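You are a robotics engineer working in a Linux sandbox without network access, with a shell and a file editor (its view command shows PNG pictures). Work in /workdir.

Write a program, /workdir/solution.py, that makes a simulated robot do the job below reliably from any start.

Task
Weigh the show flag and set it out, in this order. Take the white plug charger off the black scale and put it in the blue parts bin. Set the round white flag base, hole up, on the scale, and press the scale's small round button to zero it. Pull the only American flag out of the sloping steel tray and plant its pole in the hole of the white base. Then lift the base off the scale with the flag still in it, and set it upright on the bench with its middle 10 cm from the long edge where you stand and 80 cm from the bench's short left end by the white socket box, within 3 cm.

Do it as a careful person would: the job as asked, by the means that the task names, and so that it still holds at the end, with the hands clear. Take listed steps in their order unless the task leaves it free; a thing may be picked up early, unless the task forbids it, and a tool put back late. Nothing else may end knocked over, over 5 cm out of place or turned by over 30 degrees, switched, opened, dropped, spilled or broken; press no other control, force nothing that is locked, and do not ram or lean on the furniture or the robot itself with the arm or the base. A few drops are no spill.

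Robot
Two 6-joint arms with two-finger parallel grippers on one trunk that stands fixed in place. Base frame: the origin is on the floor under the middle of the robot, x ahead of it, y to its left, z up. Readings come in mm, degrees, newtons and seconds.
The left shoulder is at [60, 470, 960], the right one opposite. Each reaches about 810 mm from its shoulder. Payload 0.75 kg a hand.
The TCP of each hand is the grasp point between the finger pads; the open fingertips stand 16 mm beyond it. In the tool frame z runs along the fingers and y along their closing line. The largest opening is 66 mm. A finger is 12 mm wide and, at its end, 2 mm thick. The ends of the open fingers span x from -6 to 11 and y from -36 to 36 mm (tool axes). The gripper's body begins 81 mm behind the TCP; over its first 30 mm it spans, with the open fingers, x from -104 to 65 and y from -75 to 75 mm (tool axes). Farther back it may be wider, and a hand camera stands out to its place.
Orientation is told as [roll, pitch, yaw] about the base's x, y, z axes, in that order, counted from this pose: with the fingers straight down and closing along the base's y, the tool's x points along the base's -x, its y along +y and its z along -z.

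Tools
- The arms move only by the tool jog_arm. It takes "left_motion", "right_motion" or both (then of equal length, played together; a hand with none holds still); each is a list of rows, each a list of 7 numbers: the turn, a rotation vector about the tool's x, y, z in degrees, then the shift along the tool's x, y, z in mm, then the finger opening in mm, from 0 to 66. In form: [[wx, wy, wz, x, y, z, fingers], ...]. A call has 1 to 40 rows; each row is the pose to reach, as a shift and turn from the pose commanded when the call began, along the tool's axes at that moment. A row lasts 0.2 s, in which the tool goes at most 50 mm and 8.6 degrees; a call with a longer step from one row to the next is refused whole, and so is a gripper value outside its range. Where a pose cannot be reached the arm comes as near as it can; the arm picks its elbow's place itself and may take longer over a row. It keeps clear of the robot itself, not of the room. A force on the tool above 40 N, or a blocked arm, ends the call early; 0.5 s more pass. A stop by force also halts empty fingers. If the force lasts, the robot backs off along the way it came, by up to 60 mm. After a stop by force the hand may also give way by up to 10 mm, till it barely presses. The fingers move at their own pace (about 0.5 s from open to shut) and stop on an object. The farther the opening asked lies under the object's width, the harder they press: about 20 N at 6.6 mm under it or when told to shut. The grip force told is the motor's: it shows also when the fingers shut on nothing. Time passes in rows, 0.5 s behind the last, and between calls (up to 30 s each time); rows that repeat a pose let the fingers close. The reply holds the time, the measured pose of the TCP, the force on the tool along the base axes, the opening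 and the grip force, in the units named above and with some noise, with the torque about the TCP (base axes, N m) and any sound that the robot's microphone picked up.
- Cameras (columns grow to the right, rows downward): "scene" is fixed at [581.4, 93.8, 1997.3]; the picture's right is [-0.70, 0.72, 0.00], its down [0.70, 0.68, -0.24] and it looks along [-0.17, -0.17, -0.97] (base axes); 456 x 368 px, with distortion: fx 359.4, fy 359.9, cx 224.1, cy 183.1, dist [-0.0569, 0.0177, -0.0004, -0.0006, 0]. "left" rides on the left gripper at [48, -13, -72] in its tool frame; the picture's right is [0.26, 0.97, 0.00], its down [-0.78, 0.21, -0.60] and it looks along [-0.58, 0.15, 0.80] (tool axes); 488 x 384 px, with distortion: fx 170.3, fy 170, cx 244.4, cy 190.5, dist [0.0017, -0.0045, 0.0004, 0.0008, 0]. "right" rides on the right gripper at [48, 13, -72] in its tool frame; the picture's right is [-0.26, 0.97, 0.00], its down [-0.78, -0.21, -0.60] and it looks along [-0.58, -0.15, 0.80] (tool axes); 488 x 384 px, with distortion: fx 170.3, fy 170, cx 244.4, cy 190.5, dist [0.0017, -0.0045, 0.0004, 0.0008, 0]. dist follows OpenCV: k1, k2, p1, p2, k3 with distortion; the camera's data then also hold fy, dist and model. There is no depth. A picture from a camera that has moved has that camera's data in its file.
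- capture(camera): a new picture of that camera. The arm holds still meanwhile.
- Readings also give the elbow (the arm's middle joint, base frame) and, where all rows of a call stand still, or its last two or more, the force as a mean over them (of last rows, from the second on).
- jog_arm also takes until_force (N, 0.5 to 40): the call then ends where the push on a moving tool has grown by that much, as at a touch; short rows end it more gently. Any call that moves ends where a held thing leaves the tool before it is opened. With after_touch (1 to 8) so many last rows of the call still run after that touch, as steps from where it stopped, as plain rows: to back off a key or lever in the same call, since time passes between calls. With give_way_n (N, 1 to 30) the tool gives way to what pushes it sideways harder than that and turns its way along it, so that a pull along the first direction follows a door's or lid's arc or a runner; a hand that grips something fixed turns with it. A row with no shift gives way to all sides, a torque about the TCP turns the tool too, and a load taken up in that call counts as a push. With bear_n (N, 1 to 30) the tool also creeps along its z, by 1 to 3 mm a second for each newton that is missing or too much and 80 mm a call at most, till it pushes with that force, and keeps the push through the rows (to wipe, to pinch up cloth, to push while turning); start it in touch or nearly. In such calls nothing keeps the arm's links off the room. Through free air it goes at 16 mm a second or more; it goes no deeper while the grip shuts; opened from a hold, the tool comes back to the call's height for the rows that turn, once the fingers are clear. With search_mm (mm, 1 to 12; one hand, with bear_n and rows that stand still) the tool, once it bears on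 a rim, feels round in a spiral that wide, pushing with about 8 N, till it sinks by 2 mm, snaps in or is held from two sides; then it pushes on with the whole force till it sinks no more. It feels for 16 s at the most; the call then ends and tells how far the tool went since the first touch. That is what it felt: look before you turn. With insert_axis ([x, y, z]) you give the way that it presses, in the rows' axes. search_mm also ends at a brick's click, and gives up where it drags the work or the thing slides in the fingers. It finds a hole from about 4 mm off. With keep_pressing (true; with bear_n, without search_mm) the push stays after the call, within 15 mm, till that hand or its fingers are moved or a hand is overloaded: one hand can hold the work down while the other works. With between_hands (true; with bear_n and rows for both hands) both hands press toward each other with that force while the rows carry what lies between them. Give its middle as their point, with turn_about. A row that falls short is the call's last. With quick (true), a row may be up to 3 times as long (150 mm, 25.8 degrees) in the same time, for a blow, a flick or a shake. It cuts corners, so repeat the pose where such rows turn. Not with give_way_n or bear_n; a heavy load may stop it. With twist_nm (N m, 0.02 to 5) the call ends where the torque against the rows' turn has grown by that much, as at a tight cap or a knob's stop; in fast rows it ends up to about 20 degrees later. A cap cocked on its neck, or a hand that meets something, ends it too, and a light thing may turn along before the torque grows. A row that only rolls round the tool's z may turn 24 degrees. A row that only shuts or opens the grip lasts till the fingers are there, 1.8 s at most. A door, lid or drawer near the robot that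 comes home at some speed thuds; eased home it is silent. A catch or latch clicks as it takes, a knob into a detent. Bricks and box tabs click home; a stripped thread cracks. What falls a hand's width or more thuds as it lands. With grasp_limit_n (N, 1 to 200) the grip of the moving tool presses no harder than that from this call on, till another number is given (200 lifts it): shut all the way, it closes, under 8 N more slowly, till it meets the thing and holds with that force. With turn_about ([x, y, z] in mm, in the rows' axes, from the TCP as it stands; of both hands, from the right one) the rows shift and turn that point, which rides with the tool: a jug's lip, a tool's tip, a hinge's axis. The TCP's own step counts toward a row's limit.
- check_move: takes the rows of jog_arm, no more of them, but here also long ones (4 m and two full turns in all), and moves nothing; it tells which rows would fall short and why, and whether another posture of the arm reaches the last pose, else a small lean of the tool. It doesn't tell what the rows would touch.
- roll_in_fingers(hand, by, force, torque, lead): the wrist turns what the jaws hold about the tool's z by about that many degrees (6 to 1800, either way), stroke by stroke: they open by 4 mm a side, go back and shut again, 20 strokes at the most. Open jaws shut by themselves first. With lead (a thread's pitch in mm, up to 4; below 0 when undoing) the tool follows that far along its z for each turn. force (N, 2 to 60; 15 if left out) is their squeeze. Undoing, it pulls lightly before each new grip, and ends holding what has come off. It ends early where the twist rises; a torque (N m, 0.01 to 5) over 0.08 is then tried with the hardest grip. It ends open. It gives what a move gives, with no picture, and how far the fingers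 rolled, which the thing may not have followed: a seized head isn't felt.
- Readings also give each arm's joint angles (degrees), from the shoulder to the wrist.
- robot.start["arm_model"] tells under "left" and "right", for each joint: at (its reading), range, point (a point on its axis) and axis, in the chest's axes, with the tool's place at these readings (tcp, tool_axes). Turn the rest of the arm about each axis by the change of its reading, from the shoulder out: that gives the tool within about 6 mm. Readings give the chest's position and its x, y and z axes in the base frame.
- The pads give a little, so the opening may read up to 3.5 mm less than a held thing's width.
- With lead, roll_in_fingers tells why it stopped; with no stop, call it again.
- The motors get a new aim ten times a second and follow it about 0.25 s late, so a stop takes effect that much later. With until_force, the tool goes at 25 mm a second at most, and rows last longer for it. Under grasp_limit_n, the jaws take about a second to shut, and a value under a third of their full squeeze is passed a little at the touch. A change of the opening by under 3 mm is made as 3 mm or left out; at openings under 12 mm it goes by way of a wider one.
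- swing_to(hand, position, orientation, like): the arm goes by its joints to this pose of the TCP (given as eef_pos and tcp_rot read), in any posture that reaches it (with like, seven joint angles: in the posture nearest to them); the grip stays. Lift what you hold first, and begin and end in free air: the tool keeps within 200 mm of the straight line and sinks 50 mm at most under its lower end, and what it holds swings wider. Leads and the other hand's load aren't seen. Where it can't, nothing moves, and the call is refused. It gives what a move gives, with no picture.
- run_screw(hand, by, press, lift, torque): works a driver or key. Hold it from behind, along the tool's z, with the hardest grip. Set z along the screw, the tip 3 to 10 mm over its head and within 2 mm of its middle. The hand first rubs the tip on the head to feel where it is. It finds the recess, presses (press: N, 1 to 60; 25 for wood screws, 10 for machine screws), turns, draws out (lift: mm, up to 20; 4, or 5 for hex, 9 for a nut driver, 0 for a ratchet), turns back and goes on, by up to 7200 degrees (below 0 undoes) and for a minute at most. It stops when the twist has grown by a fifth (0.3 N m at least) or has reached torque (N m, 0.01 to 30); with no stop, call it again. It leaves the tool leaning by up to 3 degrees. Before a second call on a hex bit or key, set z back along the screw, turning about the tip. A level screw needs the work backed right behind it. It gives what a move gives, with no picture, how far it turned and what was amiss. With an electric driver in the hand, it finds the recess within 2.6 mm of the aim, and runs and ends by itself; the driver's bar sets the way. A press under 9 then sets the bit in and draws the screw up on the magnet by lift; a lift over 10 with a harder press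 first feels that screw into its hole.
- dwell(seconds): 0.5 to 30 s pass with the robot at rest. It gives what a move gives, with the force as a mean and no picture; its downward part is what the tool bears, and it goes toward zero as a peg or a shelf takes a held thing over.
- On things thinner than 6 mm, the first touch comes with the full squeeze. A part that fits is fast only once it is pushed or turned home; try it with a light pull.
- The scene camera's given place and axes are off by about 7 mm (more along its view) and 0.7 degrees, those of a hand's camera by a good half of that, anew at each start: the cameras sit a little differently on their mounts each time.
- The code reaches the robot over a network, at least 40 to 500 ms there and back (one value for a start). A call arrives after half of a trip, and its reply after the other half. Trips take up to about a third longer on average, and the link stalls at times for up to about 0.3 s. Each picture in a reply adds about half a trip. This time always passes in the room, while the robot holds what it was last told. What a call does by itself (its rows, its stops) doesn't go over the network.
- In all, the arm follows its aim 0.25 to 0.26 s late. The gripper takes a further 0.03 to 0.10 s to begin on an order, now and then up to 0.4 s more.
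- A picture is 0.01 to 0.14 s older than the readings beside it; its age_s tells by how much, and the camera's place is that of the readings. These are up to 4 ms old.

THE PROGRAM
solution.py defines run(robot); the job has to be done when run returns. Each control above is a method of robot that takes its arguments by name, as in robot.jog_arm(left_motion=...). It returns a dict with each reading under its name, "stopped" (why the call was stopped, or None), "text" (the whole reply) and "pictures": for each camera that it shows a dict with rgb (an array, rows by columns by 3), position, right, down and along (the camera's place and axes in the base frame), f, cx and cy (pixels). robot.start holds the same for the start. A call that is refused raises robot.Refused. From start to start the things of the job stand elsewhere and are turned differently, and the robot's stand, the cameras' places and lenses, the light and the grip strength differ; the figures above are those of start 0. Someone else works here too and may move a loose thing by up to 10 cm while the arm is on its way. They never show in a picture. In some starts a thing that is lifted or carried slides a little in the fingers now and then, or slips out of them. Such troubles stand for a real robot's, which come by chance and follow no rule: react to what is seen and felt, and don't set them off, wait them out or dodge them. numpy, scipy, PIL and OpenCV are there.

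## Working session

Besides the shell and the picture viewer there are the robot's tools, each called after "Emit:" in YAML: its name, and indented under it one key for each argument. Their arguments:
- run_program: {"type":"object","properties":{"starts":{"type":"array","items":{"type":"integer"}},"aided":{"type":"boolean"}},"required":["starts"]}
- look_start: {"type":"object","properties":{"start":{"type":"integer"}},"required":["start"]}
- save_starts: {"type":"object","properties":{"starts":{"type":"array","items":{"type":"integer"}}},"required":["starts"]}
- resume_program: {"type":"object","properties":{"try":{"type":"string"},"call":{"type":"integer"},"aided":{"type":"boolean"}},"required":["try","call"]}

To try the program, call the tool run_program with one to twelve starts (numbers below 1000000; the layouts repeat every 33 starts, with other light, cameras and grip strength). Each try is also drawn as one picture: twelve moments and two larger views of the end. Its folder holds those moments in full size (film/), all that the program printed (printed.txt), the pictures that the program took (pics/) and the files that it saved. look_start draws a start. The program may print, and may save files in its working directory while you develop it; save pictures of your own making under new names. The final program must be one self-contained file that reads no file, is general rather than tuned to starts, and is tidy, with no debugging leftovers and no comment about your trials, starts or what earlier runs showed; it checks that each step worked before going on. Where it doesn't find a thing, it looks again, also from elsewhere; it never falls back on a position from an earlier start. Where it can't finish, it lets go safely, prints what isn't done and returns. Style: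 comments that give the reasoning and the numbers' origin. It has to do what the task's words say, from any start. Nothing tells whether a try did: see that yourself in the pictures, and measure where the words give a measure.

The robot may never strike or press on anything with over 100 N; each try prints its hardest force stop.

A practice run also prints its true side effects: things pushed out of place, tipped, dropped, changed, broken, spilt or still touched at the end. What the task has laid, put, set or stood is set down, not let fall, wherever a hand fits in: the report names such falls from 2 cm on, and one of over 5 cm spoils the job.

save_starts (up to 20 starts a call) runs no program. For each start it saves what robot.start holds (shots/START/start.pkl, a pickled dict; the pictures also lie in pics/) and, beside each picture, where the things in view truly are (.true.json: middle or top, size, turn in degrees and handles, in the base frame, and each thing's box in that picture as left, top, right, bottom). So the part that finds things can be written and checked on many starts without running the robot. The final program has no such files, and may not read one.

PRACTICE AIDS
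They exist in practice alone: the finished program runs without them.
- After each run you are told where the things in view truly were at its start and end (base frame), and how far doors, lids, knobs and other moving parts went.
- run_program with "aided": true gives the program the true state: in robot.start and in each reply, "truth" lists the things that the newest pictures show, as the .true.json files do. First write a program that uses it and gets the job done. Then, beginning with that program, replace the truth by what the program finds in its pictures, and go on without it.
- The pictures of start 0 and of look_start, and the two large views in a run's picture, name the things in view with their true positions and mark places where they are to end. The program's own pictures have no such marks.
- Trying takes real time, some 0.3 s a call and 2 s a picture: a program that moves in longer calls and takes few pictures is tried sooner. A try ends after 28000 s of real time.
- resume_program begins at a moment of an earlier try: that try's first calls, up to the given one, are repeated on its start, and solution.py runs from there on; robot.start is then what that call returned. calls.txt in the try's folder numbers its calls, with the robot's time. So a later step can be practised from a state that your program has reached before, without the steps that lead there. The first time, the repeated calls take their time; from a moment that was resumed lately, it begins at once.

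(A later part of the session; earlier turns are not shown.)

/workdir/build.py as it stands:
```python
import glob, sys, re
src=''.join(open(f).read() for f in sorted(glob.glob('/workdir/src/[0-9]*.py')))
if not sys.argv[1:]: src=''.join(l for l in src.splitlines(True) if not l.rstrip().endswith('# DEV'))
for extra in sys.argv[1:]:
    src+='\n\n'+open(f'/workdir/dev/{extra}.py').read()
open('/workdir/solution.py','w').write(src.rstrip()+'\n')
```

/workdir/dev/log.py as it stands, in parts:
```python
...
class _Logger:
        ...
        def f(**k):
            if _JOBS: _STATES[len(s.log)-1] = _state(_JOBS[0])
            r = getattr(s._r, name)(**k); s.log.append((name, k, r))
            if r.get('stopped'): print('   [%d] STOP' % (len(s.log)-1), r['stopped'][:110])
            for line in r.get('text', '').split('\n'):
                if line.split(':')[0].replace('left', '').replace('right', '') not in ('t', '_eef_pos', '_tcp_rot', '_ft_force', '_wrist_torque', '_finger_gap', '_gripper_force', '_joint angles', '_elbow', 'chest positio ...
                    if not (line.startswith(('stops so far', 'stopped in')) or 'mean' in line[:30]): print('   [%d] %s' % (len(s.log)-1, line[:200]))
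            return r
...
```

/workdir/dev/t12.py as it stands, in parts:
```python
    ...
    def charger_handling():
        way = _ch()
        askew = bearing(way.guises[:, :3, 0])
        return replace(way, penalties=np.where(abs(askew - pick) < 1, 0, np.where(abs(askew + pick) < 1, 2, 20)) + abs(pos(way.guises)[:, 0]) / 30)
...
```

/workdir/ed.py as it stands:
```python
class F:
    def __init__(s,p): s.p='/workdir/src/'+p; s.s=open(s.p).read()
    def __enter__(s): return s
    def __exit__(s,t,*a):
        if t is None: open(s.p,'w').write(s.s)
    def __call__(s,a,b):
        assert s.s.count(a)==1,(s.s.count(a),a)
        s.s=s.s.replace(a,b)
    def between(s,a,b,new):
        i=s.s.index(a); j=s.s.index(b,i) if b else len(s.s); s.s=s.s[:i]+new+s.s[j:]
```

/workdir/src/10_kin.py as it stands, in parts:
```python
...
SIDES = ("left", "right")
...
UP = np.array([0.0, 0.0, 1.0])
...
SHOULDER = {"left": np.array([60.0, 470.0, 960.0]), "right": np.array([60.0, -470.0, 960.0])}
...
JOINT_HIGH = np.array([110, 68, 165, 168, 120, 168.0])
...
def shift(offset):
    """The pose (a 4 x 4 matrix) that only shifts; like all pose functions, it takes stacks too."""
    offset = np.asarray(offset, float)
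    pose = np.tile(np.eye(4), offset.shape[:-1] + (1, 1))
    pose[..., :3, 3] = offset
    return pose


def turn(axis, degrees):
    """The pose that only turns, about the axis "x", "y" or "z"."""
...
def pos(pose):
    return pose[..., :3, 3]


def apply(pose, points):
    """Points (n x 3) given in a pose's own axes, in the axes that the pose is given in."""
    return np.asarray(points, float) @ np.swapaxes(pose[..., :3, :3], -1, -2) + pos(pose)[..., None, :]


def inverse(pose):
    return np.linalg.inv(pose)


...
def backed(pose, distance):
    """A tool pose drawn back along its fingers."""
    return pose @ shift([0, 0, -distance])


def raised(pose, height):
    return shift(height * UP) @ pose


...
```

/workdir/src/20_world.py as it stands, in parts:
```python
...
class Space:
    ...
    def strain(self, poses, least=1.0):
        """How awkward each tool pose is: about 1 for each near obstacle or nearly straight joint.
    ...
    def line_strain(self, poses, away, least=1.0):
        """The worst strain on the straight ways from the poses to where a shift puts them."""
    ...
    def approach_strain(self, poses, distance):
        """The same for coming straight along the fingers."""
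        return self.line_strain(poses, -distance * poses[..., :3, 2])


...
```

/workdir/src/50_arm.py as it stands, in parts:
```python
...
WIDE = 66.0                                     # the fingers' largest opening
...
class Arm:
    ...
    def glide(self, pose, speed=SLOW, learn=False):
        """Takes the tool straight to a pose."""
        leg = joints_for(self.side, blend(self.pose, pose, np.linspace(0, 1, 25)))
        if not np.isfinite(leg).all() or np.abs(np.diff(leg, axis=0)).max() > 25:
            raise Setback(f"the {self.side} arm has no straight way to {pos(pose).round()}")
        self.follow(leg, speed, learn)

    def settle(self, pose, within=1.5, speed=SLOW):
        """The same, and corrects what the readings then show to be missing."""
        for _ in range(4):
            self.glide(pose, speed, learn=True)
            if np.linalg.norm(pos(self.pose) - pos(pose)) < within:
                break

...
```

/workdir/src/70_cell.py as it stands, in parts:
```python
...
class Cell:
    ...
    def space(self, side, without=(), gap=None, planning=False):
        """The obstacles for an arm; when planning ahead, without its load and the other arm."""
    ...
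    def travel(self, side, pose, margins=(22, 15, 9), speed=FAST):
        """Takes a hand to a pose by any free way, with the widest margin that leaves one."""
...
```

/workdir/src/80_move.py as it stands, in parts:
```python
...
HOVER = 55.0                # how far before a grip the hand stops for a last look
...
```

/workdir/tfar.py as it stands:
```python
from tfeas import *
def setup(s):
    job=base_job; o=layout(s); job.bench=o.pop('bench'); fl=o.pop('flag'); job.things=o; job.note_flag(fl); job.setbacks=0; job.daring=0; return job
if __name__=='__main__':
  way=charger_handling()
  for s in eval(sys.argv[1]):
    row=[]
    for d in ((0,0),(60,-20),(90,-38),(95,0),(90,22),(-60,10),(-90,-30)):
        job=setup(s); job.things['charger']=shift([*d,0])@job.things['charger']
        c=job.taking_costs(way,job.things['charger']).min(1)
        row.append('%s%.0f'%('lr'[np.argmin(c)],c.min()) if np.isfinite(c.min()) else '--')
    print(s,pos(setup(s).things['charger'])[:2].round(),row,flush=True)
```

```bash
cd /workdir && export OMP_NUM_THREADS=1 && cat > tfar5.py <<'E'
from tfar import *
way=charger_handling()
def mv(job,name,rng):
    for _ in range(500):
        a=rng.uniform(0,360); d=rng.uniform(50,100); P=shift([d*np.cos(np.radians(a)),d*np.sin(np.radians(a)),0])@job.things[name]@turn('z',rng.uniform(-8,8))
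        q=apply(inverse(job.things['scale']),[pos(P)])[0,:2]
        if (np.abs(q-[18,0])<[62,58]).all(): return P
def feas(job,P,mode):
    for side in SIDES:
        sp=job.space(side,('charger',),WIDE,True); T=(P@way.guises)[:,None]@way.grips
        s=sp.line_strain(T,(30 if mode==0 else 55)*UP); f=np.isfinite(s)
        if mode==0 and f.any(): f=np.isfinite(sp.approach_strain(T[f],55))
        if f.any(): return True
    return False
lims=[(64,0),(68,0),(64,1),(68,1)]
cnt=np.zeros(len(lims)); n=0
for s in eval(sys.argv[1]):
    rng=np.random.default_rng(s); row=np.zeros(len(lims),int)
    for k in range(20):
        job=setup(s); P=job.things['charger']=mv(job,'charger',rng); n+=1
        if min(np.linalg.norm((pos(P)-SHOULDER[sd])[:2]) for sd in SIDES)<600: continue
        for i,(h,m) in enumerate(lims):
            JOINT_HIGH[1]=h
            bad=not feas(job,P,m); row[i]+=bad
        if bad: print('   none at',s,pos(P)[:2].round(),'rel scale',(pos(P)-pos(job.things['scale']))[:2].round())
    cnt+=row
    if row.any(): print(s,row,flush=True)
print(cnt,n)
E
(python tfar5.py 'range(0,33,2)' > /tmp/a.txt & python tfar5.py 'range(1,33,2)' > /tmp/b.txt; wait; cat /tmp/a.txt /tmp/b.txt)
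```

```text
   none at 18 [637. -40.] rel scale [ 69. -40.]
18 [2 1 1 1]
   none at 20 [681. 184.] rel scale [52. 34.]
   none at 20 [662. 204.] rel scale [33. 54.]
   none at 20 [683. 189.] rel scale [54. 39.]
20 [3 3 3 3]
[5. 4. 4. 4.] 340
   none at 15 [606.  73.] rel scale [66. 48.]
15 [2 2 2 1]
   none at 17 [677.  18.] rel scale [ 69. -32.]
   none at 17 [662.  18.] rel scale [ 54. -32.]
   none at 17 [679.  20.] rel scale [ 71. -30.]
   none at 17 [660.  -6.] rel scale [ 52. -56.]
17 [6 4 5 4]
[8. 6. 7. 5.] 320
```

```bash
cd /workdir && export OMP_NUM_THREADS=1 && grep -n "approach_strain" src/*.py | cut -c1-160 && python - <<'E'
from ed import F
with F('80_move.py') as r:
    r('''    round: bool             # whether any heading is as good as another

''','''    round: bool             # whether any heading is as good as another

    def poised(self, tools, distance):
        """Short of a grip: along the fingers for the base, which may bear the flag; for the rest, above it."""
        return backed(tools, distance) if self.round else raised(tools, distance)

''')
    r('''            strain[free] = np.maximum(strain[free], space.approach_strain(tools[free], HOVER))
''','''            away = pos(way.poised(tools[free], HOVER) - tools[free])
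            strain[free] = np.maximum(strain[free], space.line_strain(tools[free], away))
''')
    r('self.travel(side, backed(tool, HOVER))','self.travel(side, way.poised(tool, HOVER))')
    r('''        arm.settle(backed(tool, 25), 2)
''','''        arm.settle(way.poised(tool, 25), 2)
''')
    r('arm.glide(backed(tool, HOVER) if way.round else raised(tool, destination.lift))','arm.glide(way.poised(tool, HOVER if way.round else destination.lift))')
E
sed -n 8,26p src/80_move.py; python build.py state log t18
```

```text
src/20_world.py:179:    def approach_strain(self, poses, distance):
src/80_move.py:72:            strain[free] = np.maximum(strain[free], space.approach_strain(tools[free], HOVER))
src/85_flag.py:66:        return np.maximum(space.line_strain(tools, 60 * UP), space.approach_strain(tools, HOVER))
src/85_flag.py:88:        costs = self.space("right", ("pole",), POLE_OPENING, True).approach_strain(tools, HOVER)
src/85_flag.py:145:        giving = self.space(giver, (), POLE_OPENING, True).approach_strain(holds, HOVER)
src/85_flag.py:149:            options.append((giving[k] + space.approach_strain(flags[k] @ grips[::2], HOVER).min(), k))
src/85_flag.py:156:        tool = tools[np.argmin(self.space(taker, gap=POLE_OPENING).approach_strain(tools, HOVER))]

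@dataclass
class Handling:
    """The ways to pick a thing up."""

    names: tuple            # the thing, and what comes along with it
    grips: np.ndarray       # tool poses in its own axes
    guises: np.ndarray      # poses, in its own axes, that the fingers may take it to have
    penalties: np.ndarray   # what each guise costs
    widths: tuple           # its least and its greatest width between the fingers
    release: float          # how much wider they open to let it go
    round: bool             # whether any heading is as good as another

    def poised(self, tools, distance):
        """Short of a grip: along the fingers for the base, which may bear the flag; for the rest, above it."""
        return backed(tools, distance) if self.round else raised(tools, distance)


def charger_handling():
```

Emit:
resume_program:
  try: "054_start314"
  call: 74
  aided: true

```text
start 314: the program ran to its end; ended at 629 s after 210 calls; force stops 0; side effects: none; picture: runs/055_start314/film.png
truly, at the start (base frame, mm): plug charger middle [598.0, 70.0, 820.0], turned 90.0 degrees; parts bin middle [455.0, 221.0, 822.0], turned 103.0 degrees; flag desk stand middle [617.0, -126.0, 806.0], turned -108.0 degrees; kitchen scale pan top [626.0, 50.0, 808.0], turned -90.0 degrees; kitchen scale tare button middle [522.0, -5.0, 809.0], slid to -0.0 (shut 0.0, open 2.0); small american flag middle [589.0, -430.0, 1082.0], turned -57.0 degrees; white stand's hole top [617.0, -126.0, 797.0], turned -108.0 degrees; demo bench top [760.0, 10.0, 790.0], turned 90.0 degrees; degreaser spray middle [460.0, 600.0, 925.0], turned -70.0 degrees; flag cloth middle [550.0, -478.0, 1110.0], its own corners [[591.0, -436.0, 1093.0], [513.0, -511.0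, 1035.0], [478.0, -447.0, 1094.0], [590.0, -460.0, 1191.0]], 41% lying open; sponge bowl middle [460.0, 425.0, 815.0], turned 90.0 degrees; washer middle [426.0, 237.0, 795.0], turned -167.0 degrees
truly, at the end (base frame, mm): plug charger middle [451.0, 231.0, 812.0], turned 100.0 degrees; parts bin middle [455.0, 221.0, 822.0], turned 103.0 degrees; flag desk stand middle [479.0, -103.0, 806.0], turned -112.0 degrees; kitchen scale pan top [626.0, 50.0, 808.0], turned -90.0 degrees; kitchen scale tare button middle [522.0, -5.0, 809.0], slid to -0.0 (shut 0.0, open 2.0); small american flag middle [482.0, -108.0, 937.0], turned 31.0 degrees; white stand's hole top [479.0, -103.0, 797.0], turned -112.0 degrees; demo bench top [760.0, 10.0, 790.0], turned 90.0 degrees
truly, parts that move: kitchen scale tare button slides from 0 (shut) to 2 (open) mm: -0 at the start, -0 to 2 on the way, -0 at the end; turntable plate turns from 0 (shut) to 360 (open) degrees: 0.3 at the start, 0.3 to 0.3 on the way, 0.3 at the end
   grip charger 35.5 askew 42
   look_for charger
Setback: the charger has been moved.
   grip charger 35.0 askew 0
white 1721
charger_to_bin True
   grip base 18.9 askew -10
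base_to_scale True
   [89] heard: click
zero 0.051780567
zero 0.8290177
zero_scale True
 pull 0 pull 7 pull 15 pull 24   foot 1 0.5   foot 1 -0.5
   sight base [-0.54 -1.  ] foot [-0.97 -1.44] rise 1.0 hi -0.1 dist 159 cross 100  0.1 1.1/3.5>2.7
   sight base [0.01 0.12] foot [-0.33  0.39] rise -0.2 hi 0.1 dist 159 cross 101  -1.1 0.2/-0.8>-0.4
   sight base [1.94 0.64] foot [-0.56 -0.27] rise -0.1 hi 0.4 dist 159 cross 100  0.5 0.5/1.0>1.0
   sight base [0.74 0.42] foot [2.24 1.64] rise -0.8 hi 0.3 dist 159 cross 101  -0.5 -1.7/0.2>0.0
   sight base [1.52 1.43] foot [-1.44 -1.6 ] rise 1.3 hi 0.2 dist 159 cross 100  -0.3 -0.5/-2.8>-5.8  -0.8 -0.2/-16.1>-22.0
   deep 0 [array([-0.21,  0.66, 22.79]), array([ 1.01,  0.11, 21.62])]
plant_flag True
   grip base 22.8 askew -10
goal miss [-5.14  1.88  0.  ]
set_out True
clear_hands True
calls 210 pics 49 cpu 16
```

```bash
cd /workdir && python - <<'E'
from ed import F
with F('80_move.py') as r:
    r('(22, 25), 34, True)','(21, 25), 35, True)')
E
python build.py state log
```

```text
(no output)
```

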